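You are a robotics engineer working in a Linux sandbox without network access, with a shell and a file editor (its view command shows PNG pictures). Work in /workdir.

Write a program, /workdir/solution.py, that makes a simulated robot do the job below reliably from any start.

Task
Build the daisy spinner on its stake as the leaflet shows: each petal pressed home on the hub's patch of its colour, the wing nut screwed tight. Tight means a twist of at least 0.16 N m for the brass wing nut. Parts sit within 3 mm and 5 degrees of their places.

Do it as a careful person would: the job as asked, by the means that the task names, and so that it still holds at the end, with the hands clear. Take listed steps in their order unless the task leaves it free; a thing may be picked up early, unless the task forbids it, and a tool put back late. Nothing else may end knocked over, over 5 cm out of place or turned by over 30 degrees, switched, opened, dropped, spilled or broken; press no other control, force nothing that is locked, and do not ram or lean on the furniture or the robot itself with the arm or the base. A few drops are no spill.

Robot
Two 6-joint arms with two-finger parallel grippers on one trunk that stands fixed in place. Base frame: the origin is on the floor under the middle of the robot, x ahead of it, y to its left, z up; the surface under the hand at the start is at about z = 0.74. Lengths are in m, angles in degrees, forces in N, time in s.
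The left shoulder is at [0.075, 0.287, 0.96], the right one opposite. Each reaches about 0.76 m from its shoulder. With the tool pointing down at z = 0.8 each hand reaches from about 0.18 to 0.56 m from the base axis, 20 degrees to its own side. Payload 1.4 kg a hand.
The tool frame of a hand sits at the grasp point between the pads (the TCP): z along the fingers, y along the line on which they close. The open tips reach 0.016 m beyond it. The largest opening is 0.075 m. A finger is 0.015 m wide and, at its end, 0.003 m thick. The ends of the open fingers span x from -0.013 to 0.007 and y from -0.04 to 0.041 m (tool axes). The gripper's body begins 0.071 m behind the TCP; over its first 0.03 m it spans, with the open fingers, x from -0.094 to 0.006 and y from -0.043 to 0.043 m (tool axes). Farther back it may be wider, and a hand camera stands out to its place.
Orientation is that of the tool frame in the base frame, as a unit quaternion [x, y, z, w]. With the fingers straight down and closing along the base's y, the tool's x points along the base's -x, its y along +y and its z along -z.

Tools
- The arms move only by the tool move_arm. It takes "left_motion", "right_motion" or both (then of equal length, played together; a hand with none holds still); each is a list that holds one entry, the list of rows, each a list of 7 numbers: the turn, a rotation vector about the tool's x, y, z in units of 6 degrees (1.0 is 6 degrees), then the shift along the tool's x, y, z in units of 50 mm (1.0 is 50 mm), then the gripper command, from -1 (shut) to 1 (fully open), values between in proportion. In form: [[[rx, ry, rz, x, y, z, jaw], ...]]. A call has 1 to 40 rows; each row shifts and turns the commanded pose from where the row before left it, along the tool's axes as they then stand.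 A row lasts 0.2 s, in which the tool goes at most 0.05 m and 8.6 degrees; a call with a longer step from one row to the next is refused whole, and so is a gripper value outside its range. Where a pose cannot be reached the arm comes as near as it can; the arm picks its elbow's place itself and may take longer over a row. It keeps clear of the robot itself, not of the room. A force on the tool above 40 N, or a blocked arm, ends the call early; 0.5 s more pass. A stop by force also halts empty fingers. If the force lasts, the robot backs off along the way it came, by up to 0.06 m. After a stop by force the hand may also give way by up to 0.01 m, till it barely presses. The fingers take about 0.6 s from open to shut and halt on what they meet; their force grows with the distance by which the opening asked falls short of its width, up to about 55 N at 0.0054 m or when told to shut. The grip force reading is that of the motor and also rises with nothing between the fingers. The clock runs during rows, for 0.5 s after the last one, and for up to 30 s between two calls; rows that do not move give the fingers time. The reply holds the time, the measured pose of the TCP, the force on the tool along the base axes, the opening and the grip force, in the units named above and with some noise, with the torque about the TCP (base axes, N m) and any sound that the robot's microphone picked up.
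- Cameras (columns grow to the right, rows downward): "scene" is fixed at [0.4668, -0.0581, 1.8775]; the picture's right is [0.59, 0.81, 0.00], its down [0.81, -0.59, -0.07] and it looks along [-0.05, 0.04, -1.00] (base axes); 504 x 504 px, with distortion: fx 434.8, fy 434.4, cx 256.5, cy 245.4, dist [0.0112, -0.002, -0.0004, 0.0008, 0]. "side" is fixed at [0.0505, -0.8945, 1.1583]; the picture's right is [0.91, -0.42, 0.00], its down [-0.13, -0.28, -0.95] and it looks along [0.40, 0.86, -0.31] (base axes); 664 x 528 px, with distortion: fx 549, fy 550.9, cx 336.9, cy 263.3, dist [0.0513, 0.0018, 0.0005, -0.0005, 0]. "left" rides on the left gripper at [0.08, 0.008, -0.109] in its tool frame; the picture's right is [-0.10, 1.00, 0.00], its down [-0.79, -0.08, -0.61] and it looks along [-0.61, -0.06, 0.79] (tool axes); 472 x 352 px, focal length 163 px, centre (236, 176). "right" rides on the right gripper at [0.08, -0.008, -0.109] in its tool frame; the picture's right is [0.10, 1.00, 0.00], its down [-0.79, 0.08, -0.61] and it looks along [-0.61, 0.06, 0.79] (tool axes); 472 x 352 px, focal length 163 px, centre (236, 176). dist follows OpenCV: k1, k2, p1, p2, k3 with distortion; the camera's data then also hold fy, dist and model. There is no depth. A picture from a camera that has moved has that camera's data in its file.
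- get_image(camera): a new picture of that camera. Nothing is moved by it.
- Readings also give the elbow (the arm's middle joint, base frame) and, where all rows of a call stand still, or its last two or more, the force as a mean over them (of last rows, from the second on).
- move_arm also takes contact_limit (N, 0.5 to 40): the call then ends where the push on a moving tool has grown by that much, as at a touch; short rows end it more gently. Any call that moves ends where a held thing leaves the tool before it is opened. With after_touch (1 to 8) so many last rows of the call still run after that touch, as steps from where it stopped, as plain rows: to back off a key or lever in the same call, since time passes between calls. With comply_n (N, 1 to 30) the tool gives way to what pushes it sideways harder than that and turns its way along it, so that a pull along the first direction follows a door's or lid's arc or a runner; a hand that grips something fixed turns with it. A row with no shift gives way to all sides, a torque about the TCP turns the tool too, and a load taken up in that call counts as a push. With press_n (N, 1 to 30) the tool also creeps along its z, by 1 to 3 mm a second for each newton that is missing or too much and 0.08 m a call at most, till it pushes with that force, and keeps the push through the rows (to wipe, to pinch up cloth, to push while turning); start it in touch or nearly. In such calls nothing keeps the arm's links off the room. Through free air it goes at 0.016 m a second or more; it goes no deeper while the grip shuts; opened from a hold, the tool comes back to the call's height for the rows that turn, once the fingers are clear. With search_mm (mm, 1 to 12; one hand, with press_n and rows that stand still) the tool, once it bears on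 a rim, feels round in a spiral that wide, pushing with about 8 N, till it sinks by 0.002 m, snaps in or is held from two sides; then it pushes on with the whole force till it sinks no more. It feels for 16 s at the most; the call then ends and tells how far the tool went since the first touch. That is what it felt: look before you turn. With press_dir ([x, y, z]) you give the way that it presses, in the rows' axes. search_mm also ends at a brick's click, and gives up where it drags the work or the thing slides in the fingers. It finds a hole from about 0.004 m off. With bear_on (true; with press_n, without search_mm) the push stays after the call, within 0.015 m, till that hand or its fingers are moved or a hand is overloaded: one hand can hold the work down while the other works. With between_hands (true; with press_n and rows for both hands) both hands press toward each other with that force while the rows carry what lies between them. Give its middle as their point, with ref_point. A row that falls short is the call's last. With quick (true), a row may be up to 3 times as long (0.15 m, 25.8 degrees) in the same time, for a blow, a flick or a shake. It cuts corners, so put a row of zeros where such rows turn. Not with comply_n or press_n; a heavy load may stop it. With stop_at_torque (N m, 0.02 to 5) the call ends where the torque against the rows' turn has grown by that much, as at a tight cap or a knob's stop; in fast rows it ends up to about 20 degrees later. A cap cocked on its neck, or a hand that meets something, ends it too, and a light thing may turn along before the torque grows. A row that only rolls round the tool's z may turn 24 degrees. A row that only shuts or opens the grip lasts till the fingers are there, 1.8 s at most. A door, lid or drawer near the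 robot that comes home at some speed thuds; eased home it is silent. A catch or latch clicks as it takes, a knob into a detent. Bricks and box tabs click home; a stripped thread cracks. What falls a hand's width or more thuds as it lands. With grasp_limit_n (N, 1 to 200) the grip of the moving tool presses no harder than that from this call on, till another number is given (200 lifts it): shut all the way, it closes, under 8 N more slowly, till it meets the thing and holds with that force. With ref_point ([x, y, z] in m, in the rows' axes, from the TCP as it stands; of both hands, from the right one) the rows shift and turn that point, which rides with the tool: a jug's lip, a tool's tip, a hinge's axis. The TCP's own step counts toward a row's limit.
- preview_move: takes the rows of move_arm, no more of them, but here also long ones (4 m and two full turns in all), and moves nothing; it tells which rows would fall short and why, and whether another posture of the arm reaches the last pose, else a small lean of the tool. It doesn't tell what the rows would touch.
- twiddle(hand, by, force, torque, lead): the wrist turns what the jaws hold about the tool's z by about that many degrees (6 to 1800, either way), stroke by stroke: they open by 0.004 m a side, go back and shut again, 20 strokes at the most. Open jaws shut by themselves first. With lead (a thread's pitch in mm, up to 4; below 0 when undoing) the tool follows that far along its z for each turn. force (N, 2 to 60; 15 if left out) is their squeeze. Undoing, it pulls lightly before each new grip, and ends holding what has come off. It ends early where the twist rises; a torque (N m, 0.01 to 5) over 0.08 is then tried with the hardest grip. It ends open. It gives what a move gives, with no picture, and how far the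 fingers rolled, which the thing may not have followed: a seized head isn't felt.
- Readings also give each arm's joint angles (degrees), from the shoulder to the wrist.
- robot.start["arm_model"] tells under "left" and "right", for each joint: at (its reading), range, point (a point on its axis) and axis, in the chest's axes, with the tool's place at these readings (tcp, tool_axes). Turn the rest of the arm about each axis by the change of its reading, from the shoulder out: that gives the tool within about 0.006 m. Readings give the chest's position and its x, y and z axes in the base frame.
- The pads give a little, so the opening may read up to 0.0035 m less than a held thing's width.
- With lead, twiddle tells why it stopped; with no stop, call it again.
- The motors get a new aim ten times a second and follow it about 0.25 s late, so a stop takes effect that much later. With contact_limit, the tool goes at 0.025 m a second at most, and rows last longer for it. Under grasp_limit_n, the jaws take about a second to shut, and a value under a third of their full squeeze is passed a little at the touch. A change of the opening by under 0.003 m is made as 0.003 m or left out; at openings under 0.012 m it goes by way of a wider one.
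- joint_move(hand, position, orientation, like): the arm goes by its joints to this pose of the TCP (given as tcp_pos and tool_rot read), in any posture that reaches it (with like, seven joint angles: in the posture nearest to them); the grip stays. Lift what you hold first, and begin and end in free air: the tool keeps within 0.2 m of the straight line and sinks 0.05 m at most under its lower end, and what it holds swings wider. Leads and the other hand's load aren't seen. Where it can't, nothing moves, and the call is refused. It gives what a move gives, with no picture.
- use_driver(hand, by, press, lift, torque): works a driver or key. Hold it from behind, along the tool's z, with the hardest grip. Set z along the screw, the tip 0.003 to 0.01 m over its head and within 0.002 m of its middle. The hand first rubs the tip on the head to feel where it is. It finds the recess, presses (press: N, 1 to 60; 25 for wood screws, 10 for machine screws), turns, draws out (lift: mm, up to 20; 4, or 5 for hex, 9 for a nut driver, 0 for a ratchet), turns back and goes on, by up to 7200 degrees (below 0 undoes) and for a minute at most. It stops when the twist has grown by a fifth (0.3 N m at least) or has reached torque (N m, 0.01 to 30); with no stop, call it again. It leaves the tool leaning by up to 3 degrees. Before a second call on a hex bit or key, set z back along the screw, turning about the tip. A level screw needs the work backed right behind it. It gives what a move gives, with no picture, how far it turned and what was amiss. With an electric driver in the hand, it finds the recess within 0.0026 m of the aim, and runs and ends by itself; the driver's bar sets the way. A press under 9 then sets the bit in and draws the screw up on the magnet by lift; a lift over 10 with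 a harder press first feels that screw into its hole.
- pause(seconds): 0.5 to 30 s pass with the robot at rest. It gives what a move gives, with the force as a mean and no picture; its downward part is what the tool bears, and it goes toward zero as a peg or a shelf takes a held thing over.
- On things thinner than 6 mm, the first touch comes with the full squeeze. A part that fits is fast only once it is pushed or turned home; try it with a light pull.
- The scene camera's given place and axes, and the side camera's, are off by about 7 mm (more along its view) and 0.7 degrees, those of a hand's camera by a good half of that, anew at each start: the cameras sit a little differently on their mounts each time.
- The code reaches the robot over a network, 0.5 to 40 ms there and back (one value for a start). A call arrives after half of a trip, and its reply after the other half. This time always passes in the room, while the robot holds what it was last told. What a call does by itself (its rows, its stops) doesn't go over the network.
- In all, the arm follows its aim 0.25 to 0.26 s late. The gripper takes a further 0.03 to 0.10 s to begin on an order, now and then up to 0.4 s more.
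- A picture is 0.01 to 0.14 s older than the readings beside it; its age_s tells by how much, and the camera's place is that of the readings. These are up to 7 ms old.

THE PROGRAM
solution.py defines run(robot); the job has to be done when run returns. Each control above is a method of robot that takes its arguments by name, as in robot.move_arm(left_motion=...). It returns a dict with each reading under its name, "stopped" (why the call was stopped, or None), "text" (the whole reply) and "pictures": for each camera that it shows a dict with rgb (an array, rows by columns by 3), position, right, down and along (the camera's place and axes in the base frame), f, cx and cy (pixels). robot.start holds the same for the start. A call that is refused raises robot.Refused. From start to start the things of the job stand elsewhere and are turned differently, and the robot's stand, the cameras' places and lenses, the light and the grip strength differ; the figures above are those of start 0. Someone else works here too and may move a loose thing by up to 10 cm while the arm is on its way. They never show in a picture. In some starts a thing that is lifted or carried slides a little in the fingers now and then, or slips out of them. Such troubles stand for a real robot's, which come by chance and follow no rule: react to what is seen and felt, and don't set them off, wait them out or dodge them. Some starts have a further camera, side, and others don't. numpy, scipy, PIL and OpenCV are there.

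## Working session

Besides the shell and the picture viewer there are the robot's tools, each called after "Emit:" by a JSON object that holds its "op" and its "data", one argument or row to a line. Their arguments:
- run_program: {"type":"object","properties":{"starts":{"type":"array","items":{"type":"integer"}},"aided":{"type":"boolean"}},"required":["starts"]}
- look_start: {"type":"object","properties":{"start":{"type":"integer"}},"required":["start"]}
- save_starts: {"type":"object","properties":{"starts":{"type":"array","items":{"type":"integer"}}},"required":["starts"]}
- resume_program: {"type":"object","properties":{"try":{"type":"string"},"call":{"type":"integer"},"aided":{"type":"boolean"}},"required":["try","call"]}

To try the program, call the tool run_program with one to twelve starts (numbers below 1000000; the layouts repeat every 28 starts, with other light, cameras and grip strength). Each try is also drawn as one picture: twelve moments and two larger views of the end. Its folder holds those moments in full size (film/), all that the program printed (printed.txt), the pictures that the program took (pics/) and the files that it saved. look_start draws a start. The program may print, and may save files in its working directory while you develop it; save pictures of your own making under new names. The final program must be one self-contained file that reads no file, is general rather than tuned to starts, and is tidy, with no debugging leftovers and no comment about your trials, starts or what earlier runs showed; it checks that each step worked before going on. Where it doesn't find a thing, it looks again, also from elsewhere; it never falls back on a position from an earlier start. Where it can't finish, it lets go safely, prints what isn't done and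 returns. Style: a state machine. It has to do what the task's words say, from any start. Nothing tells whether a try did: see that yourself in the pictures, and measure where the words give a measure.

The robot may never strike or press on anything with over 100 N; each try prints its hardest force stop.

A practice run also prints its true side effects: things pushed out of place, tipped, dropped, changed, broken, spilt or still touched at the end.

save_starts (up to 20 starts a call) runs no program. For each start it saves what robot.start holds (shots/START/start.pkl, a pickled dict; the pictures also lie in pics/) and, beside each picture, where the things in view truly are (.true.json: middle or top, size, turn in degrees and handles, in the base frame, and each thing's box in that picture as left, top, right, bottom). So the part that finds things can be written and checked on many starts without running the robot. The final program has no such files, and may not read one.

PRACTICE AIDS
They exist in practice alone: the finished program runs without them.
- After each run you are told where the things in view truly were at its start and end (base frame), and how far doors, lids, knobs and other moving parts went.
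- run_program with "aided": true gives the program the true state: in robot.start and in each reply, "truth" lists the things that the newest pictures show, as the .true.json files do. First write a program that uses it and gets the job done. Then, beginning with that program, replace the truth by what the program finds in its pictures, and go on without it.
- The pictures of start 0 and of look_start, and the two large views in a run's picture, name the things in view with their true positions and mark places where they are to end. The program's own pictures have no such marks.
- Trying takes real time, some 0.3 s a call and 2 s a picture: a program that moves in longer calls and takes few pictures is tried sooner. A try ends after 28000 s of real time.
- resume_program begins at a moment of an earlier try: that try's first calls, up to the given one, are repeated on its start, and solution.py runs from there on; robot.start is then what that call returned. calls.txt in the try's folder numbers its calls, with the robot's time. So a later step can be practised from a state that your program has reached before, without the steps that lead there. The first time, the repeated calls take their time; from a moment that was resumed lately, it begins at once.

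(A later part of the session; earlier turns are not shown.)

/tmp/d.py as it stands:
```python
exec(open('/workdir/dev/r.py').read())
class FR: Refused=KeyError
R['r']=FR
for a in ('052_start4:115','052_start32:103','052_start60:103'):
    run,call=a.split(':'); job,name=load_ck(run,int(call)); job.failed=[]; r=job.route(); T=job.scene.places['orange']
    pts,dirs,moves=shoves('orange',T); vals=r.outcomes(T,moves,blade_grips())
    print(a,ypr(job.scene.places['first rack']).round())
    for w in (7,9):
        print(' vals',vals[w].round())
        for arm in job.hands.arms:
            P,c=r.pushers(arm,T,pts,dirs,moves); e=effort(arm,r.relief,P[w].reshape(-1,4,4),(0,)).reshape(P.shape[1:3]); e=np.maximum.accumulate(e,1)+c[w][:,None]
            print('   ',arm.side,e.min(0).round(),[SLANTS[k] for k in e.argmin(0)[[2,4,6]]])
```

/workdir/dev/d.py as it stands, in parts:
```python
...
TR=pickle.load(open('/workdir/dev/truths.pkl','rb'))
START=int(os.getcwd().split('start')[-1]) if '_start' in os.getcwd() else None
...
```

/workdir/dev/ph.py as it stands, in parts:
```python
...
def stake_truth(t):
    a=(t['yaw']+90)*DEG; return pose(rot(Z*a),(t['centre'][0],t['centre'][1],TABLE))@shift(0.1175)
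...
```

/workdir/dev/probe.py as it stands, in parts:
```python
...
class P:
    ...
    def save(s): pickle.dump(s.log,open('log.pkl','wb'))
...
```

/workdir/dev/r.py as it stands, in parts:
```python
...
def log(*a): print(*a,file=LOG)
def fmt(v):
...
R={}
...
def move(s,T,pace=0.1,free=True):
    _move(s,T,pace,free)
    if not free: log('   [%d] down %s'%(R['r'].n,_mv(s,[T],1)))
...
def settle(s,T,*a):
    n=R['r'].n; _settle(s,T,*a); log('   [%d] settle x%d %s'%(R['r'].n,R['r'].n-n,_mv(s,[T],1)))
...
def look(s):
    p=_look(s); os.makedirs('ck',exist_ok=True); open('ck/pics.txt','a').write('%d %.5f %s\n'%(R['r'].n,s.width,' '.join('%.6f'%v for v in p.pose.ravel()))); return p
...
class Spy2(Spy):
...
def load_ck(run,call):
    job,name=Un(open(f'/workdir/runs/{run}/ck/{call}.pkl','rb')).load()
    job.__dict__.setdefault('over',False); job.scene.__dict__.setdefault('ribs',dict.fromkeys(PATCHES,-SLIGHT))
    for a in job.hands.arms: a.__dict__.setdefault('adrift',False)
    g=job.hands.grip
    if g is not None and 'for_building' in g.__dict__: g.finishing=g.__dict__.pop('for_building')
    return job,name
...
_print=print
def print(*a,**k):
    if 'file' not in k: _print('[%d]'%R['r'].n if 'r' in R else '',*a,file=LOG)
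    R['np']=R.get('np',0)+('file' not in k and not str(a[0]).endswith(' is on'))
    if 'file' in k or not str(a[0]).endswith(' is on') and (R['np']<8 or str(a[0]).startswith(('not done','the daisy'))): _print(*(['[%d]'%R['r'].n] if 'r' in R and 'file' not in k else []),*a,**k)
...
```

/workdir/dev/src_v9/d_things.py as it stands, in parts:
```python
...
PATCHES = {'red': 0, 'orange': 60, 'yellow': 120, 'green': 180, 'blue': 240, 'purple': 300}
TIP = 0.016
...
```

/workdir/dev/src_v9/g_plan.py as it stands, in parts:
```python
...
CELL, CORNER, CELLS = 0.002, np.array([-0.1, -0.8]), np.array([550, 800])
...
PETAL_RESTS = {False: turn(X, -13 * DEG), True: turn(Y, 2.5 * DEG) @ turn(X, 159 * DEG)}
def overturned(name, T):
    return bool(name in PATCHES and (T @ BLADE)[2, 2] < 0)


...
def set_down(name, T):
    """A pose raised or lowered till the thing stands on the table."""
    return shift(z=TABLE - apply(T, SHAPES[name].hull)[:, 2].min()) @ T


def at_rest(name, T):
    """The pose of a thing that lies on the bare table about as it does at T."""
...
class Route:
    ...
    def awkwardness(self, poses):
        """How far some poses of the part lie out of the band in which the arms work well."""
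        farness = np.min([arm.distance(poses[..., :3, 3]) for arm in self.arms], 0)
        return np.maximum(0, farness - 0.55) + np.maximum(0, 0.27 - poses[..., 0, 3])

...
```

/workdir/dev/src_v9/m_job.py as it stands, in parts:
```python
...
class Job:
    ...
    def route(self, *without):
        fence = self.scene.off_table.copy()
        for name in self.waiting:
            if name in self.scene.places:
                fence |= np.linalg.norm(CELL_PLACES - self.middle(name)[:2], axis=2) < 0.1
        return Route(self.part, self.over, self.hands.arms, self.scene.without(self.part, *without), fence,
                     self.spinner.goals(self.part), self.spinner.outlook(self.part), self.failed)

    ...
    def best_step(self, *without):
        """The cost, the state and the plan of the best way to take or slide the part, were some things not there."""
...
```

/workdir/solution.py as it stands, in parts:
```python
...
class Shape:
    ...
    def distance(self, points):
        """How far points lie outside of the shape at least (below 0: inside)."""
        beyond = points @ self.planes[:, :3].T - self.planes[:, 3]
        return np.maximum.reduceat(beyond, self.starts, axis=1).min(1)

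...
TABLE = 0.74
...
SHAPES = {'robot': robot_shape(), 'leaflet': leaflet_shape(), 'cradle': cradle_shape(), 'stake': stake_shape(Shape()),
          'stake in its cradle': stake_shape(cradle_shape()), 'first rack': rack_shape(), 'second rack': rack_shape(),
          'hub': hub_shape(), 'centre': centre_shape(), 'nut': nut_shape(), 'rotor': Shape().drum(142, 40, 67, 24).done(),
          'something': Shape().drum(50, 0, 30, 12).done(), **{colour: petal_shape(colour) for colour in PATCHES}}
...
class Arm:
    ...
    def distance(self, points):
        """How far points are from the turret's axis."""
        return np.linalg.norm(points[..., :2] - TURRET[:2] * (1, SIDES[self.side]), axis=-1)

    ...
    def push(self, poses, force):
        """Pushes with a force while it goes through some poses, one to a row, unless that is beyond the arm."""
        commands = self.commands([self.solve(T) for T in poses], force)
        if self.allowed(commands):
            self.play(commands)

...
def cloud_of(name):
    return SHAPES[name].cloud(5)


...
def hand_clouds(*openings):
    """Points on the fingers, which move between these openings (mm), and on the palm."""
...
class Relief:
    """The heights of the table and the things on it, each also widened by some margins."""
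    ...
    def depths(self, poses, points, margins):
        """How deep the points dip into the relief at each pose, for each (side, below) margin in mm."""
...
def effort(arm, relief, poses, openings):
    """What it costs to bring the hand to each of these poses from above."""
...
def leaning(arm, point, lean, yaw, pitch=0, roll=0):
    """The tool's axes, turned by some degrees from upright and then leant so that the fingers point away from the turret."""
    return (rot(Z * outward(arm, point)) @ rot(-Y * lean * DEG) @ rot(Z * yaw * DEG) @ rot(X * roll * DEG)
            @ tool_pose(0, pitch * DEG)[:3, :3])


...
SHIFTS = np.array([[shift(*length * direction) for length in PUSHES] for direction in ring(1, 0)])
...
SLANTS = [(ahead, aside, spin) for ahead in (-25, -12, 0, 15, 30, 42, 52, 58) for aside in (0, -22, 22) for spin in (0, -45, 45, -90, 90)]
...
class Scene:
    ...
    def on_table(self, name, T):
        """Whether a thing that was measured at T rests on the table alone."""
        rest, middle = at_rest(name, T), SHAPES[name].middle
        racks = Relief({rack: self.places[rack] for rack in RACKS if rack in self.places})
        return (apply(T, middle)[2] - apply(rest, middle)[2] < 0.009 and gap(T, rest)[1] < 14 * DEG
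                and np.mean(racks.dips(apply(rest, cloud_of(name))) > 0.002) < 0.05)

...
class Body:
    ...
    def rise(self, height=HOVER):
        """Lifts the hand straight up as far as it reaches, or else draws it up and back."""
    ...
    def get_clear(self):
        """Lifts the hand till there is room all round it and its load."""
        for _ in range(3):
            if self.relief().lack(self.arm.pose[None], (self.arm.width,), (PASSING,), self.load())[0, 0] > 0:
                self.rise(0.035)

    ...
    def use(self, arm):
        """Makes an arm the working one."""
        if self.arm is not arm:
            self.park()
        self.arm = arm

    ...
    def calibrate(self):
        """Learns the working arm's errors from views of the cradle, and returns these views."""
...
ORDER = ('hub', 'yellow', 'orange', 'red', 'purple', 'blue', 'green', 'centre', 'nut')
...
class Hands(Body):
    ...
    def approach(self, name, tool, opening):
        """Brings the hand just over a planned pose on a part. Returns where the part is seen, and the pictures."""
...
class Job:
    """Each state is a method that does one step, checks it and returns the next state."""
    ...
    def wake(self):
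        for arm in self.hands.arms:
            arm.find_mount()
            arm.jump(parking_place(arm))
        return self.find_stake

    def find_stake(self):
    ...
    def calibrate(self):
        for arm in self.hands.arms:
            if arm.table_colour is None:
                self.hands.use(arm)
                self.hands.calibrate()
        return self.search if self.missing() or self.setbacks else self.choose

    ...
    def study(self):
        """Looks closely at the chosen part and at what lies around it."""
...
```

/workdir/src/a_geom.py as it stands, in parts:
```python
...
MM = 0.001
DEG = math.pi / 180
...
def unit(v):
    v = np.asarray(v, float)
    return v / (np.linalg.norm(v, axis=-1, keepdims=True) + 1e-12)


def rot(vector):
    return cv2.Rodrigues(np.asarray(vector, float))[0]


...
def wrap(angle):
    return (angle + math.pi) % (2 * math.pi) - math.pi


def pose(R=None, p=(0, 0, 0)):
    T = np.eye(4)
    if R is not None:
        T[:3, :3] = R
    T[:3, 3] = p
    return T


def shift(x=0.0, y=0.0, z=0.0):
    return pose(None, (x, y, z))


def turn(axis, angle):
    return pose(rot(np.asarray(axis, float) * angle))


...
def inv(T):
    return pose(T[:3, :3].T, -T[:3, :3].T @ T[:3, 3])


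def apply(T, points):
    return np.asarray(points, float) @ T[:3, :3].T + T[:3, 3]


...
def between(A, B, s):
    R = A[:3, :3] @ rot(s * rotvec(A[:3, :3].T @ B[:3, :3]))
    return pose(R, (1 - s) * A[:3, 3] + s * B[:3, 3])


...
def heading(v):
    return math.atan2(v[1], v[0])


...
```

```bash
cd /workdir && cat src/f_arm.py src/i_body.py
```

```text
# ---------------------------------------------------------------- the arms

STIFFNESS = np.array([80.0, 80, 80, 10, 10, 10])
STICKING = np.radians([0.22, 0.75, 0.45, 0.35, 0.35, 0.35])
WIDEST = 0.075
MOUNTS = {'left': untwist(np.array([-0.4965, -0.5473, 1.6016, 0.08, 0.0079, -0.1092])),
          'right': untwist(np.array([-0.5335, -0.4837, 1.4155, 0.08, -0.0079, -0.1088]))}
# joint offsets, shift of the arm's foot, play in the turret
USUAL_ERROR = np.r_[np.zeros(9), 0.12 * DEG]
ERROR_SPREAD = np.r_[np.radians([1.0, 0.7, 0.7, 3, 3, 3]), 0.015, 0.015, 0.012, 0.08 * DEG]


class Setback(Exception):
    """A step did not go as planned."""


class Arm:
    """One arm. Poses are true ones: the readings' errors are learnt from the hand's camera."""

    def __init__(self, robot, side):
        self.robot, self.side = robot, side
        self.error, self.mount, self.sightings = USUAL_ERROR.copy(), MOUNTS[side], []
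        self.table_colour, self.stretch = None, 0.0
        self.slack, self.bias, self.lead = 0.0, np.zeros(6), np.zeros(6)
        self.joints, self.snaps = None, 0
        self.take(robot.start)
        self.command, self.adrift, self.opening = self.read_pose, False, WIDEST

    def take(self, reply):
        side = self.side
        self.reply = reply
        self.snaps += 'snap' in str(reply.get('heard', ''))
        self.read_pose = pose(Rotation.from_quat(reply[side + '_tool_rot']).as_matrix(), reply[side + '_tcp_pos'])
        self.width = reply[side + '_gripper_width']
        self.force = np.array(reply.get(side + '_mean force', reply[side + '_wrist_force']))
        self.moment = np.array(reply[side + '_moment'])
        angles, k = np.radians(reply[side + '_joint angles']), SIDES[side]
        q = np.array([-k * angles[0], angles[1], angles[3] - 90 * DEG, angles[4],
                      k * (angles[5] - 90 * DEG), -k * angles[6]])
        weights = np.r_[[1.0] * 3, [4.0] * 3]
        miss = twist(inv(forward(side, q)) @ self.read_pose) * weights
        J = jacobian(side, q) * weights[:, None]
        q += np.linalg.solve(J.T @ J + np.eye(6), J.T @ miss)
        if self.joints is not None:
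            self.slack = float(np.clip(self.slack + (q[0] - self.joints[0]) / max(self.error[9], 0.03 * DEG), -1, 1))
        self.joints = q

    def true_pose(self, q, slack, error=None):
        error = self.error if error is None else error
        q = q + error[:6]
        q[0] -= slack * error[9]
        return shift(*error[6:9]) @ forward(self.side, q)

    @property
    def pose(self):
        return self.true_pose(self.joints, self.slack)

    def solve(self, T):
        """The joint readings at which the tool truly is at T."""
        return inverse(self.side, shift(*-self.error[6:9]) @ T) - self.error[:6]

    def room(self, q):
        """How far the joints are from their nearest limit. The elbow must stay off the trunk, and bent as it truly is."""
        bend = (LONGEST_SPAN - span_of(q) - self.stretch * np.cos(q[..., 0])) / (1.5 * MM)
        spare = np.minimum(bend, (elbow_gap(self.side, q) - 0.085) / (3 * MM)) * DEG
        return np.nan_to_num(np.minimum(np.minimum(q - LOW, HIGH - q).min(-1), spare), nan=-1.0)

    def distance(self, points):
        """How far points are from the turret's axis."""
        return np.linalg.norm(points[..., :2] - TURRET[:2] * (1, SIDES[self.side]), axis=-1)

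    def reaches(self, T, spare=0.0):
        return self.room(self.solve(T)) > spare * DEG

    # seeing

    def look(self):
        data = self.robot.get_image(camera=self.side)['pictures'][self.side]
        blockers = [(hand_shape_seen(self.width), inv(self.mount))]
        picture = Picture(data, self.pose @ self.mount, blockers, self.table_colour)
        picture.joints, picture.slack = self.joints, self.slack
        return picture

    def find_mount(self):
        """Finds where the camera sits on the hand, from the outline of the fingers."""
        picture = self.look()
        picture.blockers = []
        shape, expected = fingers_shape(self.width), self.pose @ self.mount @ inv(MOUNTS[self.side])
        T, _ = fit(shape, expected, [picture], leeway(0.3, 0.3, 4, 4), COARSE + FINE)
        self.mount = inv(T) @ picture.pose
        return likeness(shape, T, picture)[0]

    def learn(self, picture, seen, firmness, truly):
        """Corrects the readings' errors by a thing that was seen at one pose and is known to be at another."""
        doubt = np.linalg.inv(firmness) + np.linalg.inv(leeway(0.15, 0.12, 0.4, 0.4))
        weights = np.linalg.inv(np.linalg.cholesky(doubt))
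        self.sightings.append((picture.joints, picture.slack, self.mount @ inv(picture.pose) @ seen, inv(truly), weights))

        def misses(error):
            return np.array([w @ twist(back @ self.true_pose(q, slack, error) @ held)
                             for q, slack, held, back, w in self.sightings])

        for _ in range(3):
            now = misses(self.error)
            J = np.stack([(misses(self.error + 1e-3 * step) - now) / 1e-3 for step in np.diag(ERROR_SPREAD)], 2)
            trust = 1 / np.sqrt(1 + np.sum(now ** 2, 1) / 24) if len(now) > 3 else np.ones(len(now))
            J, now = (J * trust[:, None, None]).reshape(-1, 10), (now * trust[:, None]).ravel()
            off = (self.error - USUAL_ERROR) / ERROR_SPREAD
            self.error = self.error - ERROR_SPREAD * np.linalg.solve(J.T @ J + np.eye(10), J.T @ now + off)
        self.stretch = max(0.0, (forward(self.side, HOME) - forward(self.side, HOME + self.error[:6]))[0, 3])

    # moving

    def rows(self, commands):
        rows, at = [], self.command
        for T in commands:
            distance, angle = gap(at, T)
            count = max(1, math.ceil(max(distance / 0.048, angle / (8.3 * DEG))))
            for step in [between(at, T, (i + 1) / count) for i in range(count)]:
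                move = twist(inv(at) @ step)
                rows.append([float(v) for v in np.r_[move[:3] / (6 * DEG), move[3:] / 0.05, 2 * self.opening / WIDEST - 1]])
                at = step
        return rows

    def play(self, commands, **options):
        """Sends commanded poses, one to a row."""
        rows = self.rows(commands)
        self.command = commands[-1]
        for first in range(0, len(rows), 40):
            reply = self.robot.move_arm(**{self.side + '_motion': [rows[first:first + 40]]}, **options)
            self.take(reply)
            if reply['stopped']:
                self.command, self.lead = self.read_pose, np.zeros(6)
                raise Setback(f"the {self.side} arm was {reply['stopped']}")
            if 'out of reach' in reply['text']:
                # The robot's own aim has fallen short as well, and is only roughly known till the next jump.
                self.command, self.adrift = forward(self.side, self.joints + self.lead + self.bias), True
                raise Setback(f'the {self.side} arm fell short')

    def jump(self, command):
        """Lets the robot find its own way to a commanded pose, through free air."""
        self.take(self.robot.joint_move(hand=self.side, position=command[:3, 3].tolist(),
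                                        orientation=Rotation.from_matrix(command[:3, :3]).as_quat().tolist()))
        self.command, self.adrift = command, False

    def commands(self, way, force=None, torque=None):
        """The commands that take the soft, sticking joints along a way while the tool pushes."""
        commands, at = [], self.joints.copy()
        at[0] -= self.slack * self.error[9]
        for q in way:
            going = abs(q - at) > 0.03 * DEG
            self.lead = np.where(going, np.sign(q - at) * (STICKING + np.eye(6)[0] * self.error[9]), self.lead)
            at = np.where(going, q, at)
            aim = q + self.lead + self.bias
            if force is not None:
                R = self.true_pose(q, 0)[:3, :3]
                wrench = np.r_[R.T @ (np.zeros(3) if torque is None else torque), R.T @ force]
                aim = aim + jacobian(self.side, q + self.error[:6]).T @ wrench / STIFFNESS
            commands.append(forward(self.side, np.clip(aim, LOW - 2.5 * DEG, HIGH + 2.5 * DEG)))
        return commands

    def follow(self, way, free=True, **options):
        """Goes along a list of joint readings; in free air it learns how the joints hang."""
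        self.play(self.commands(list(way) + [way[-1]]), **options)
        if free:
            wanted = way[-1] + np.eye(6)[0] * self.slack * self.error[9]
            self.bias = np.clip(self.bias + 0.4 * np.clip(wanted - self.joints, -0.6 * DEG, 0.6 * DEG), -2 * DEG, 2 * DEG)

    def line(self, T, pace, start=None):
        """The joint readings along a straight line, at this pace in m/s."""
        start = self.pose if start is None else start
        distance, angle = gap(start, T)
        count = max(1, math.ceil(max(distance, 0.2 * angle) / (0.2 * pace)))
        way = [self.solve(between(start, T, (i + 1) / count)) for i in range(count)]
        if self.room(np.array(way)).min() < min(-1.5 * DEG, self.room(self.joints) - 0.5 * DEG):
            raise Setback(f'the {self.side} arm cannot reach along that line')
        return way

    def move(self, T, pace=0.1, free=True):
        self.follow(self.line(T, pace), free)

    def settle(self, T, within=0.6 * MM):
        """Goes to a pose in free air, and tries again while the joints stick short of it."""
        for _ in range(4):
            self.move(T, 0.04)
            if np.linalg.norm((apply(self.pose, TIP * Z) - apply(T, TIP * Z)) * (1, 1, 0.4)) < within:
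                break

    def push(self, poses, force):
        """Pushes with a force while it goes through some poses, one to a row, unless that is beyond the arm."""
        commands = self.commands([self.solve(T) for T in poses], force)
        if self.allowed(commands):
            self.play(commands)

    def wait(self, seconds):
        """Stands still, which gives the fingers time to shut on nothing."""
        self.play([self.command] * round(seconds / 0.2))

    def arc(self, goal, start=None):
        """The joint readings of an even swing of all joints."""
        start = self.joints if start is None else start
        count = max(1, math.ceil(abs(goal - start) @ (0.45, 0.4, 0.3, 0.2, 0.2, 0.15) / 0.055),
                    math.ceil(abs(goal - start).max() / (7 * DEG)))
        return [start + (goal - start) * (i + 1) / count for i in range(count)]

    def allowed(self, commands):
        """Whether the robot will follow some commands, as far as its joints and its own body are concerned."""
        return 'fall short' not in self.robot.preview_move(**{self.side + '_motion': [self.rows(commands)[:40]]})['text']

    def grip(self, opening, force=None):
        """Moves the fingers. A part that shifts between them may halt them once."""
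        self.opening = float(np.clip(opening, 0, WIDEST))
        options = {} if force is None else {'grasp_limit_n': force}
        try:
            self.play([self.command], **options)
        except Setback:
            self.play([self.command], **options)


def hand_shape_seen(opening):
    """What the hand's camera sees of the hand."""
    shape = Shape()
    for side in (-1, 1):
        shape.loft(*finger_sections(side, opening))
    return shape.box(-95, 8, -46, 46, -101, -61).drum(36, -200, -101, 8, (-44, 0)).done()


# ------------------------------------------------- both arms in the room

# The hand's yaw, pitch and roll (degrees), and the camera's distance, for the views from which an arm learns its errors.
LESSONS = ((0, 10, 0, 0.28), (70, 0, 0, 0.24), (-70, 0, 0, 0.24), (0, 30, 0, 0.22),
           (90, -10, -25, 0.23), (-90, -10, 25, 0.23), (30, 20, 0, 0.21))


def gaze(R, point, distance):
    """The tool's pose with these axes at which its camera has a clear view of a point."""
    return pose(R, point - R @ (EYE + distance * SIGHT))


def parking_place(arm):
    k = SIDES[arm.side]
    return pose(tool_pose(k * 60 * DEG, 0)[:3, :3], (0.2, k * 0.55, 0.97))


class Body:
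    """The two arms, of which one works while the other is parked, and the part that the working one holds."""

    def __init__(self, robot, scene):
        self.robot, self.scene = robot, scene
        self.arms = [Arm(robot, side) for side in SIDES]
        self.arm = None
        self.part, self.held = None, None

    def relief(self, *without):
        return Relief(self.scene.without(self.part, *without))

    def load(self):
        return None if self.part is None else apply(self.held, cloud_of(self.part))

    def rise(self, height=HOVER):
        """Lifts the hand straight up as far as it reaches, or else draws it up and back."""
        arm = self.arm
        for part in (1, 0.7, 0.4):
            goal = shift(z=part * height) @ arm.pose
            if arm.reaches(goal, -1):
                return arm.move(goal, 0.06)
        arm.follow(arm.arc(raised(arm.side, arm.joints, 0.6 * height, 0.002)), free=False)

    def get_clear(self):
        """Lifts the hand till there is room all round it and its load."""
        for _ in range(3):
            if self.relief().lack(self.arm.pose[None], (self.arm.width,), (PASSING,), self.load())[0, 0] > 0:
                self.rise(0.035)

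    def swing(self, goal):
        """Takes the working arm to a posture by a way that touches nothing."""
        arm = self.arm
        if arm.room(goal) < -1 * DEG:
            raise Setback(f'the {arm.side} arm cannot take that posture')
        for _ in range(2):
            for way in ways(arm, self.relief(), goal, self.load())[:4]:
                if arm.allowed([forward(arm.side, q) for q in way]):
                    arm.follow(way)
                    return arm.jump(arm.command) if arm.adrift else None
            self.get_clear()
            arm.grip(arm.opening)
        raise Setback(f'there is no free way for the {arm.side} arm')

    def go(self, T):
        self.swing(self.arm.solve(T))

    def park(self):
        if self.arm is not None:
            self.swing(inverse(self.arm.side, parking_place(self.arm)))
        self.arm = None

    def use(self, arm):
        """Makes an arm the working one."""
        if self.arm is not arm:
            self.park()
        self.arm = arm

    def overview(self):
        """The fixed camera's picture."""
        data = self.robot.get_image(camera='scene')['pictures']['scene']
        return Picture(data, camera_pose(data))

    def views(self, points, distances, count, without=()):
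        """Pictures of some points on the table, from directions well apart."""
        arm, middle = self.arm, points.mean(0)
        options = [(gaze(leaning(arm, middle, lean, yaw), middle, distance), 20 * distance)
                   for distance in distances for lean in (-15, 0, 15, 30, 45, 58) for yaw in range(-90, 91, 30)]
        poses, costs = (np.array(column) for column in zip(*options))
        free = arm.reaches(poses, 6) & (self.relief().lack(poses, (arm.width, arm.opening), (PASSING,))[:, 0] < 0)
        poses, costs = poses[free], costs[free]
        eyes = (poses @ arm.mount)[:, :3, 3]
        for shape, T in self.scene.shapes('robot', *without):
            if np.linalg.norm(apply(T, shape.middle) - middle) < shape.radius + 0.1:
                costs += [5 * shape.hides(eye, apply(inv(T), points)).mean() for eye in apply(inv(T), eyes)]
        sights = unit(eyes - middle)
        costs += 2 * (1 - sights[:, 2])
        pictures = []
        for _ in range(count + 4):
            if len(pictures) == count or not np.isfinite(costs).any():
                break
            k = (costs + 0.25 * abs(arm.solve(poses) - arm.joints).max(1)).argmin()
            costs[k] = np.inf
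            try:
                self.go(poses[k])
            except Setback:
                continue
            pictures.append(arm.look())
            costs += 4 * np.maximum(0, 1 - np.arccos(np.clip(sights @ sights[k], -1, 1)) / (45 * DEG))
        return pictures

    def calibrate(self):
        """Learns the working arm's errors from views of the cradle, and returns these views."""
        arm, cradle = self.arm, self.scene.places['cradle']
        point, pictures = apply(cradle, (-0.04, 0, 0.02)), []
        for *angles, distance in LESSONS:
            for lean in (0, 10, 20, 30):
                try:
                    self.go(gaze(leaning(arm, point, lean, *angles), point, distance))
                    break
                except Setback:
                    continue
            picture = arm.look()
            pictures.append(picture)
            options = []
            for _, T in search(SHAPES[STAND], [cradle @ turn(Z, yaw * DEG) for yaw in (-8, -4, 0, 4, 8)], picture,
                               0.06 if len(arm.sightings) < 3 else 0.02)[:2]:
                T = fit(SHAPES[STAND], T, [picture], leeway(4, 4, 15, 15), COARSE)[0]
                T, firmness = fit(SHAPES['cradle'], T, [picture], leeway(4, 4, 15, 15), FINE, [(SHAPES['stake'], T)])
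                options.append((likeness(SHAPES['cradle'], T, picture, [(SHAPES['stake'], T)])[0], T, firmness))
            score, T, firmness = max(options, key=lambda option: option[0], default=(0, None, None))
            if score > 0.5:
                arm.learn(picture, T, firmness, cradle)
        if len(arm.sightings) < 4:
            raise Setback(f'the {arm.side} camera did not see the cradle well enough')
        arm.table_colour = np.median([picture.table_colour for picture in pictures], axis=0)
        for picture in pictures:
            picture.pose = arm.true_pose(picture.joints, picture.slack) @ arm.mount
        return pictures
```

```bash
cd /workdir && cat > dev/t_200.py <<'P'
exec(open('/workdir/dev/r.py').read())
class FR: Refused=KeyError
R['r']=FR
def angle_between(a,b): return math.acos(float(np.clip(unit(a)@unit(b),-1,1)))
def plan_on(job,steps=6):
    sc=job.scene; n=job.part; out=[]; job.over=overturned(n,sc.places[n])
    for _ in range(steps):
        cost,state,plan=job.best_step()
        if not np.isfinite(cost): out.append('NONE'); break
        if state.__name__=='take': out.append('take %.0f %s'%(cost,fmt(plan[:2]))); break
        arm,tools,by,g=plan; T=sc.places[n]; sc.places[n]=at_rest(n,by@T)
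        out.append('%s %.0f %s tip%s lean%.0f n%d -> %s'%(fmt(g) if g else 'push',cost,arm.side,(apply(inv(T)@tools[0],TIP*Z)*1000).round()[:2],angle_between(tools[0][:3,2],-Z)/DEG,len(tools),ypr(sc.places[n]).round()[[0,3,4]]))
    return out
def lying(n,x,y,yaw):
    T=set_down(n,pose(rot(Z*(yaw+PATCHES[n])*DEG))@PETAL_RESTS[False]); m=apply(T,(0.049,0,0.0073)); return shift(x-m[0],y-m[1])@T
if __name__=='__main__':
  for run in ('060_start116','060_start88'):
    call=[int(l.split()[1]) for l in open(f'/workdir/runs/{run}/log.txt') if l.startswith('==') and 'decide orange' in l][0]
    job,name=load_ck(run,call); sc=job.scene; sc.__dict__.setdefault('table_top',np.ones(CELLS,bool))
    for k,T in sc.places.items(): print(k,ypr(T).round(1))
    off=sc.places['stake'][:2,3]-stake_truth(TR[4]['spinner stake'])[:2,3]; print('off',off,[a.stretch for a in job.hands.arms])
    for gone in ((),('purple',)):
        job,name=load_ck(run,call); sc=job.scene; sc.__dict__.setdefault('table_top',np.ones(CELLS,bool)); job.failed=[]
        sc.places['orange']=T=lying('orange',0.691+off[0],0.014+off[1],57)
        for g in gone: del sc.places[g]
        r=job.route(); print(gone,ypr(T).round(),'awk',r.awkwardness(T),plan_on(job))
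P
python3 dev/t_200.py
```

```text
robot [0. 0. 0. 0. 0. 0.]
stake [-45.   -0.    0.  561.6 -46.9 740. ]
cradle [-45.   -0.    0.  561.6 -46.9 740. ]
leaflet [ -43.5   -0.    -0.   645.9 -251.3  740. ]
hub [ 99.2   0.    0.  534.1 212.  740. ]
red [ 169.3    1.7  -52.8  480.1 -343.8  750.5]
orange [-164.1    0.   -13.   792.8   -3.   741.6]
yellow [-118.4    0.   -13.   324.  -148.6  741.6]
green [ 95.3   0.  -13.  387.8 -44.1 741.6]
purple [-56.9   0.  -13.  651.3 162.6 741.6]
first rack [-129.     0.     0.   416.6 -265.   740. ]
second rack [ 34.7   0.    0.  757.  148.7 740. ]
nut [-13.5  -2.9  90.  429.7 186.1 748.4]
blue [150.    0.  -13.  371.4 -83.5 741.6]
centre [-90.   0.   0. 307.  29. 740.]
off [0.01 0.01] [0.0, 0.0]
() [117.   0. -13. 728. -23. 742.] awk 0.1734844530972941 ['G(p-36 [84.  3. 11.] o20) 32 left tip[84.  3.] lean57 n10 -> [117. 641.   1.]', 'take 13 (left,G(p-36 [23.  0.  6.] o22))']
('purple',) [117.   0. -13. 728. -23. 742.] awk 0.1734844530972941 ['G(p-36 [84.  3. 11.] o20) 31 left tip[84.  3.] lean57 n10 -> [117. 650.  22.]', 'take 13 (left,G(p-36 [23.  0.  6.] o22))']
robot [0. 0. 0. 0. 0. 0.]
stake [-45.5  -0.   -0.  555.7 -70.6 740. ]
cradle [-45.5  -0.   -0.  555.7 -70.6 740. ]
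leaflet [ -43.9   -0.    -0.   638.8 -276.7  740. ]
hub [ 98.7   0.    0.  530.3 189.2 740. ]
red [ 169.     3.1  -53.2  470.4 -366.7  751.7]
orange [-164.3    0.   -13.   787.9  -27.4  741.6]
yellow [-118.8   -0.   -13.   316.9 -169.1  741.6]
green [ 95.   -1.  -12.1 381.7 -63.2 751. ]
purple [-57.6   0.  -13.  648.8 140.3 741.6]
first rack [ 34.4   0.    0.  753.7 124.3 740. ]
second rack [-129.5    0.     0.   408.7 -287.3  740. ]
nut [148.    0.    0.  424.  157.4 740. ]
blue [ 150.     0.   -13.   367.4 -109.5  741.6]
centre [-90.   0.   0. 301.   3. 740.]
off [ 0.01 -0.02] [0.0, 0.0]
() [117.   0. -13. 722. -46. 742.] awk 0.15922993172144495 ['G(p-36 [84.  3. 11.] o20) 35 left tip[84.  3.] lean57 n10 -> [117. 635. -23.]', 'take 16 (left,G(p-36 [23.  0.  6.] o22))']
('purple',) [117.   0. -13. 722. -46. 742.] awk 0.15922993172144495 ['G(p-36 [84.  3. 11.] o20) 34 left tip[84.  3.] lean57 n10 -> [117. 644.  -1.]', 'take 16 (left,G(p-36 [23.  0.  6.] o22))']
```

```bash
cd /workdir && ls runs/065_start201/pics | grep png | tr '\n' ' ' | cut -c1-2500 | tr ' ' '\n' | awk -F_ '$1>270 && $1<400' | tr '\n' ' '; python3 - <<'P'
from PIL import Image, ImageDraw
import glob
fs=[f for f in sorted(glob.glob('/workdir/runs/065_start201/pics/*left.png')) if int(f.split('/')[-1][:3])>=312][:12]
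W=Image.new('RGB',(472*4,352*3))
for i,f in enumerate(fs):
    im=Image.open(f).convert('RGB'); ImageDraw.Draw(im).text((5,5),f.split('/')[-1],fill=(255,255,0)); W.paste(im,(i%4*472,i//4*352))
W.resize((1600,895),Image.LANCZOS).save('/workdir/view/a.png')
P
```

```text
275_left.png 277_left.png 279_left.png 281_left.png 284_left.png 287_left.png 295_left.png 298_left.png 301_left.png 303_left.png 305_left.png 308_left.png 312_left.png 315_left.png 319_left.png 326_left.png 332_left.png 335_left.png 345_left.png 348_left.png 356_left.png 359_left.png 362_left.png 366_left.png 368_left.png 370_left.png 372_left.png 374_left.png 380_scene.png 383_left.png 386_left.png 389_scene.png 392_left.png 395_left.png 398_scene.png 
```

View /workdir/view/a.png

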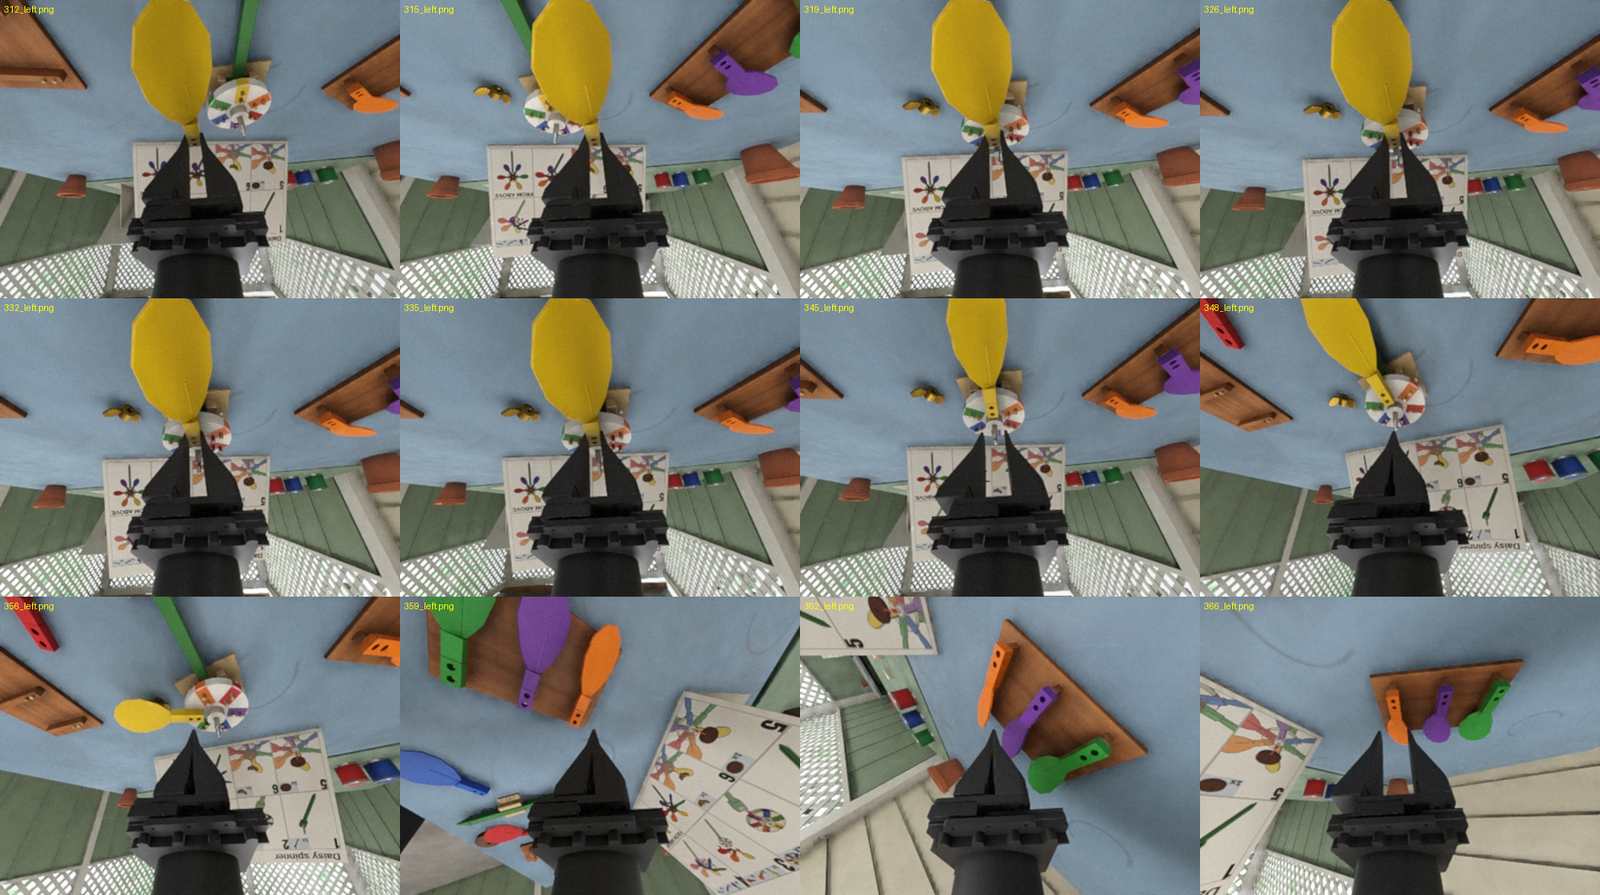

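```bash
cd /workdir && python3 - <<'P'
from PIL import Image, ImageDraw
fs=['370_left','372_left','374_left','383_left','386_left','392_left']
W=Image.new('RGB',(472*3,352*2))
for i,f in enumerate(fs):
    im=Image.open(f'/workdir/runs/065_start201/pics/{f}.png').convert('RGB').crop((118,0,354,176)).resize((472,352),Image.LANCZOS); ImageDraw.Draw(im).text((5,5),f,fill=(255,255,0)); W.paste(im,(i%3*472,i//3*352))
W.save('/workdir/view/a.png')
P
cat runs/065_start201/pics/383_left.json | cut -c1-600; sed -n 73,105p src/d_things.py
```

```text
{"position": [0.573, 0.3355, 0.9368], "right": [0.9344, -0.1065, 0.3398], "down": [-0.2901, -0.781, 0.5531], "along": [0.2065, -0.6154, -0.7608], "f": 163.2, "cx": 236.0, "cy": 176.0, "age_s": 0.028}
def rack_shape():
    """The origin is under its middle, and petals on it point along x."""
    shape = Shape().box(-60, 60, -90, 90, 0, 7.3, 'wood')
    for y in (-62, 0, 62):
        shape.box(-51.8, 29.8, y - 3.7, y + 3.7, 7.3, 22.3, '')
        for x in (-46.5, -35.5):
            shape.drum(2, 22.3, 29, 6, (x, y))
    return shape.done(4)


def hub_shape():
    """The origin is under its middle, and x points to the red patch."""
    shape = Shape().drum(44.2, 0, 11.8, 48, paint='').drum(12.1, 11.8, 23.8, paint='').mark(ring(4.2, 23.8, 12))
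    shape.patches.append((shape.corners[0], 'white'))
    for colour, angle in PATCHES.items():
        R = rot(Z * angle * DEG)
        shape.mark(rectangle(16.6, 42.8, -8, 8, 12) @ R.T, colour)
        for radius in (23.55, 34.6):
            shape.drum(2.5, 11.8, 19.6, 8, radius * R[:2, 0], paint='')
    return shape.done(2)


def petal_shape(colour):
    """The origin is under the root, between its two holes, and x points along the blade."""
    shape = Shape().box(-11.9, 33, -6.9, 6.9, 0, 11.5, colour)
    for x in (-5.5, 5.5):
        shape.mark(ring(2.87, 11.5, 10, (x, 0))).mark(ring(2.87, 0, 10, (x, 0)), normal=-Z)
    half = [(33.1, 7.4), (48.4, 17), (70.3, 23.55), (90.3, 22), (104.2, 13.1), (109.8, 0.8)]
    blade = np.array(half + [(x, -y) for x, y in half[::-1]])
    faces = [apply(BLADE, np.column_stack([blade, np.full(len(blade), z)]) * MM) / MM for z in (-0.9, 0.9)]
    return shape.loft(*faces, paint=colour).done()
```

View /workdir/view/a.png

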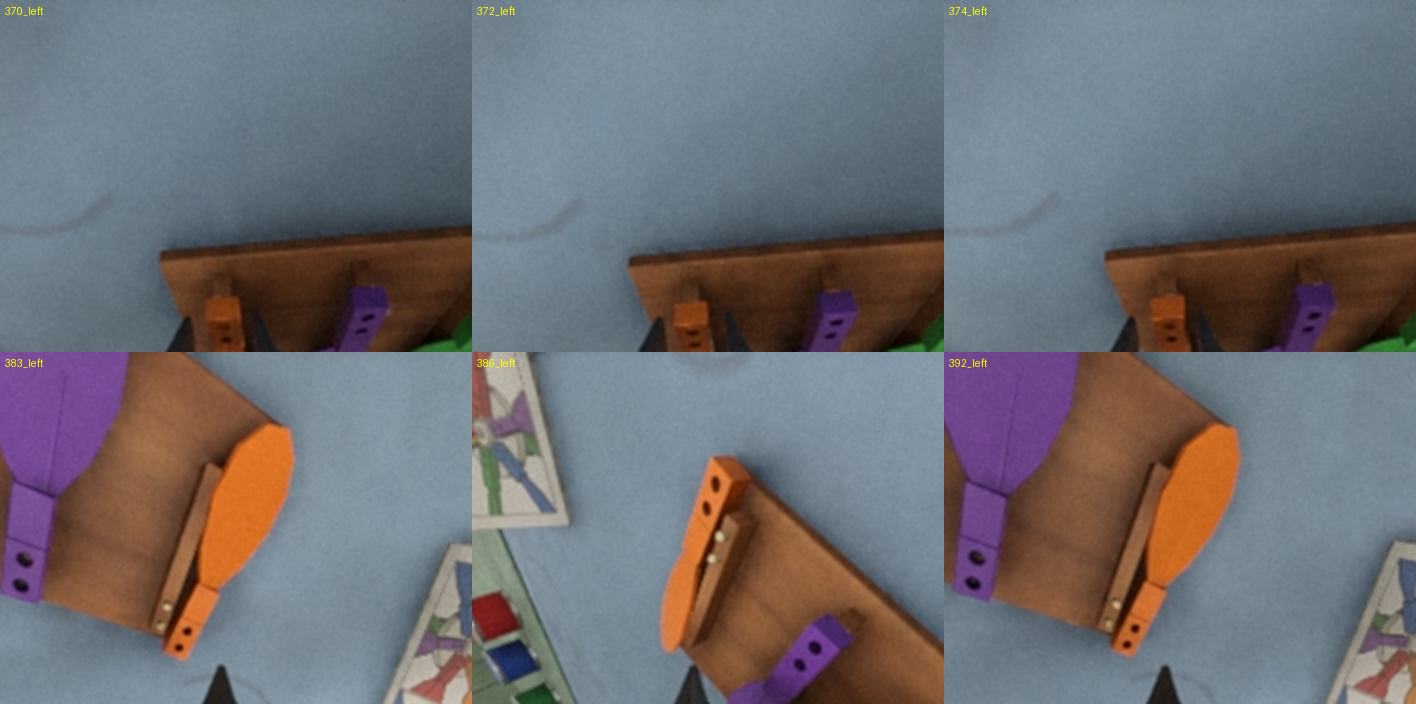

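```bash
cd /workdir && grep -il "drag" dev/*.py | head; grep -n "" runs/065_start201/calls.txt | sed -n 355,375p | cut -c1-60; sed -n 10,36p src/d_things.py; cat dev/ed.py; ls dev
```

```text
dev/t_sim.py
355:355 561.2 s get_image
356:356 564.4 s preview_move
357:357 570.0 s move_arm
358:358 570.0 s get_image
359:359 570.5 s preview_move
360:360 576.0 s move_arm
361:361 576.1 s get_image
362:362 576.3 s preview_move
363:363 582.7 s move_arm
364:364 582.7 s get_image
365:365 586.0 s preview_move
366:366 591.6 s move_arm
367:367 591.6 s get_image
368:368 592.2 s preview_move
369:369 597.8 s move_arm
370:370 597.8 s get_image
371:371 597.9 s preview_move
372:372 602.8 s move_arm
373:373 602.9 s get_image
374:374 605.9 s preview_move
375:375 610.5 s move_arm


def finger_sections(side, opening):
    levels = ((16, -4.6, 0, 2.65), (3, -17, 0.1, 4.95), (-10.8, -29.4, 0.9, 7.5),
              (-36, -51.5, 2.3, 18), (-49, -75, 1.8, 23.3), (-65, -92, 2, 24.5))
    half = opening / MM / 2
    return [rectangle(back, 6, side * (half + inner), side * (half + outer), z) for z, back, inner, outer in levels]


def fingers_shape(opening):
    """The fingers in the tool's frame, with the edges that show against the room."""
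    shape = Shape()
    for side in (-1, 1):
        shape.loft(*finger_sections(side, opening), paint='dark')
    shape.lines = [line for line in shape.lines if all(end[2] > (-50 if end[0] > 0 else -37) for end in line[:2])]
    shape.done(2)
    shape.creased[:] = False
    return shape


def palm_shape(opening):
    """The hand without its fingers: rail, wrist and camera."""
    half = max(45, opening / MM / 2 + 26)
    shape = Shape().box(-95, 8, -half, half, -76, -62).box(-95, 8, -46, 46, -101, -76).drum(36, -200, -101, 8, (-44, 0))
    camera = Shape().box(-12.5, 12.5, -22, 22, -12.5, 12.5)
    return shape.box(-15, 80, -14, 14, -133, -121).add(camera, shift(0.093, 0, -0.127) @ turn(Y, -38 * DEG)).done()

import glob as _g
def _file(a):
    F=[f for f in sorted(_g.glob('/workdir/src/*.py')) if a in open(f).read()]
    n=sum(open(f).read().count(a) for f in F)
    if n!=1: print('!! SKIPPED',n,'matches:',a[:70]); return None
    return F[0]
def sub(a,b):
    f=_file(a)
    if f: s=open(f).read(); open(f,'w').write(s.replace(a,b))
def cut(a,b,new=''):
    """replace from the start of a up to the start of b (None: end of file)"""
    f=_file(a)
    if not f: return
    s=open(f).read(); i=s.index(a); j=len(s) if b is None else s.find(b,i+1)
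    if j<0: print('!! SKIPPED no end',b[:60]); return
    open(f,'w').write(s[:i]+new+s[j:])
ba.py
build.sh
c1.py
c2.py
calerr.py
calerr2.py
calerr3.py
calfinger.py
calhub.py
calnut.py
calpetal.py
ck_centre.pkl
ck_hub.pkl
ck_nut10.pkl
ck_nut11.pkl
ck_nutheld.pkl
ck_nutnear.pkl
ck_nuton.pkl
ck_nutover.pkl
ck_nutstop.pkl
ck_over_orange.pkl
ck_p1.pkl
colstat.py
crops.py
d.py
dev.sh
droop.py
ed.py
err.pkl
finger.pkl
fit0.py
fric.py
h.py
kin0.py
lg.sh
lib.py
mont.py
nuts.py
p1.py
p2.py
par.pkl
pegs.py
petal.pkl
ph.py
ph2.py
pic.py
probe.py
r.py
sh.py
shapes.py
showlog.py
skew.py
solution_v9.py
src_v1
src_v2
src_v3
src_v4
src_v5
src_v6
src_v7
src_v8
src_v9
stake.pkl
stiff.py
stiff2.py
t1.py
t10.py
t11.py
t12.py
t13.py
t14.py
t15.py
t16.py
t17.py
t18.py
t19.py
t2.py
t20.py
t21.py
t3.py
t4.py
t5.py
t6.py
t7.py
t8.py
t9.py
t_200.py
t_ck.py
t_mount.py
t_plan.py
t_plan2.py
t_plan3.py
t_plan4.py
t_reach.py
t_rib.py
t_rib2.py
t_rib3.py
t_rib4.py
t_see.py
t_sim.py
test_hub.py
th1.pkl
truths.pkl
vk.py
```

```bash
cd /workdir
cat > dev/x_drag.py <<'P'
exec(open('/workdir/dev/r.py').read())
def pressers(route, arm, T, points):
    fingers = hand_clouds(0)[0]
    tools = np.array([pose(leaning(arm, points[0], ahead, 0, 0, aside)) @ turn(Z, spin * DEG) for ahead, aside, spin in SLANTS])
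    for tool in tools:
        placed = apply(tool, fingers)
        tool[:3, 3] -= placed[placed[:, 2] < placed[:, 2].min() + 1.2 * MM].mean(0)
    poses = np.array([shift(*point) @ tools for point in points])
    poses[..., 2, 3] += Relief({route.name: T}).depths(poses.reshape(-1, 4, 4), fingers, ((0, 0),)).reshape(poses.shape[:2])
    return poses, np.array([(ahead / 45) ** 2 + abs(aside) / 40 + abs(spin) / 180 for ahead, aside, spin in SLANTS])
def drag(hands,name,tools,force):
    arm, planned = hands.arm, hands.scene.places[name]
    T = hands.approach(name, tools[0], 0.0)[0]
    tips = apply(tools[0], TIP * Z)
    tools = shift(*(apply(T @ inv(planned), tips) - tips)) @ np.array(tools)
    arm.settle(shift(z=0.006) @ tools[0], 1.5*MM)
    arm.move(shift(z=-0.002) @ tools[0], 0.02, free=False)
    arm.push([tools[0]]*2, -force*Z)
    arm.look()
    log('   pressed',((apply(arm.pose,TIP*Z)-apply(tools[0],TIP*Z))*1000).round(1))
    arm.push([between(tools[0],tools[-1],s) for s in np.linspace(0,1,11)]+[tools[-1]], -force*Z)
    log('   dragged',((apply(arm.pose,TIP*Z)-apply(tools[-1],TIP*Z))*1000).round(1))
    arm.look()
    arm.move(shift(z=0.003)@arm.pose,0.02,free=False)
    hands.rise()
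def tr(robot,name):
    t=next(v for k,v in robot.truth.items() if name in k and 'rack' not in k); return np.r_[np.array(t['centre'])*1000,t['yaw']]
def run(robot):
    R['r']=robot=Spy2(robot); job=Job(robot); rng=np.random.default_rng(START)
    job.wake(); job.find_stake(); job.calibrate(); hands,sc=job.hands,job.scene
    names=[n for n in ORDER if n in sc.places and not (n in PATCHES and sc.places[n][2,3]>TABLE+0.018 and abs(sc.places[n][2,1])<0.1)]
    names.sort(key=lambda n:-(job.distance(n)+0.3*(n in PATCHES and not sc.on_table(n,sc.places[n]))))
    for name in [names[0],names[0],names[1],names[2],names[3],rng.choice(['hub','centre','nut'])]:
        try:
            job.part=name; job.just_searched=True; job.study()
            T=sc.places[name]; job.over=overturned(name,T); route=job.route()
            xs=(0,0.022,0.06,0.085)
            points=apply(T,np.array([(x,0,0.007) for x in xs])) if name in PATCHES else apply(T,SHAPES[name].middle)[None]
            dips=Relief(route.places,route.off_table).depths((SHIFTS@T).reshape(-1,4,4),cloud_of(name),((0,-2.5),)).reshape(SHIFTS.shape[:2])
            free=(dips[:,:6]<=max(0,dips[0,0]+0.001)).all(1)
            opts=[]; pref=rng.random(len(points))*6; dpref=rng.random(len(SHIFTS))*3+100*route.awkwardness(SHIFTS[:,5]@T)
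            for arm in hands.arms:
                poses,costs=pressers(route,arm,T,points)
                e0=effort(arm,route.relief,poses.reshape(-1,4,4),(0,)).reshape(poses.shape[:2])+costs+pref[:,None]
                for k in np.argsort(e0,axis=None)[:12]:
                    i,j=np.unravel_index(k,e0.shape)
                    for d in np.flatnonzero(free):
                        way=SHIFTS[d,:6]@poses[i,j]
                        opts.append((e0[i,j]+effort(arm,route.relief,way,(0,)).max()+dpref[d],arm,way,i,j,d))
            c,arm,way,i,j,d=min(opts,key=lambda o:o[0],default=(np.inf,)*6)
            if not np.isfinite(c): _print(name,'no drag'); continue
            force=rng.choice([1.0,2.0,3.5]); before=tr(robot,name); hands.use(arm)
            log('== drag',robot.n,name,i,SLANTS[j],force)
            drag(hands,name,way,force)
            sc.places[name]=SHIFTS[d,5]@T
            job.just_searched=True; job.study(); after=tr(robot,name); want=SHIFTS[d,5][:2,3]*1000; mv=after-before
            _print('%s z%.0f x%s %s F%.1f dir%.0f along %.0f/50 across %.0f dz %.0f yaw %.0f'%(name[:3],before[2]-740,xs[i]*1000 if name in PATCHES else '',SLANTS[j],force,wrap(heading(want)-heading(T[:3,0]))/DEG,mv[:2]@unit(want),np.cross(np.r_[unit(want),0],mv[:3])[2],mv[2],(mv[3]+180)%360-180))
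        except (Setback,robot.Refused,KeyError) as e:
            _print(name,'setback',str(e)[:60])
            try: hands.get_clear()
            except Setback: pass
P
echo "exec(open('/workdir/dev/x_drag.py').read())" > solution.py; python3 -c "exec(open('solution.py').read())"; grep -n "def ring" -A4 src/*.py; grep -n "def heading" -A3 src/a_geom.py
```

```text
src/c_shape.py:3:def ring(radius, z, sides=24, at=(0, 0)):
src/c_shape.py-4-    a = np.arange(sides) * 2 * math.pi / sides
src/c_shape.py-5-    return np.column_stack([at[0] + radius * np.cos(a), at[1] + radius * np.sin(a), np.full(sides, z)])
src/c_shape.py-6-
src/c_shape.py-7-
87:def heading(v):
88-    return math.atan2(v[1], v[0])
89-
90-
```

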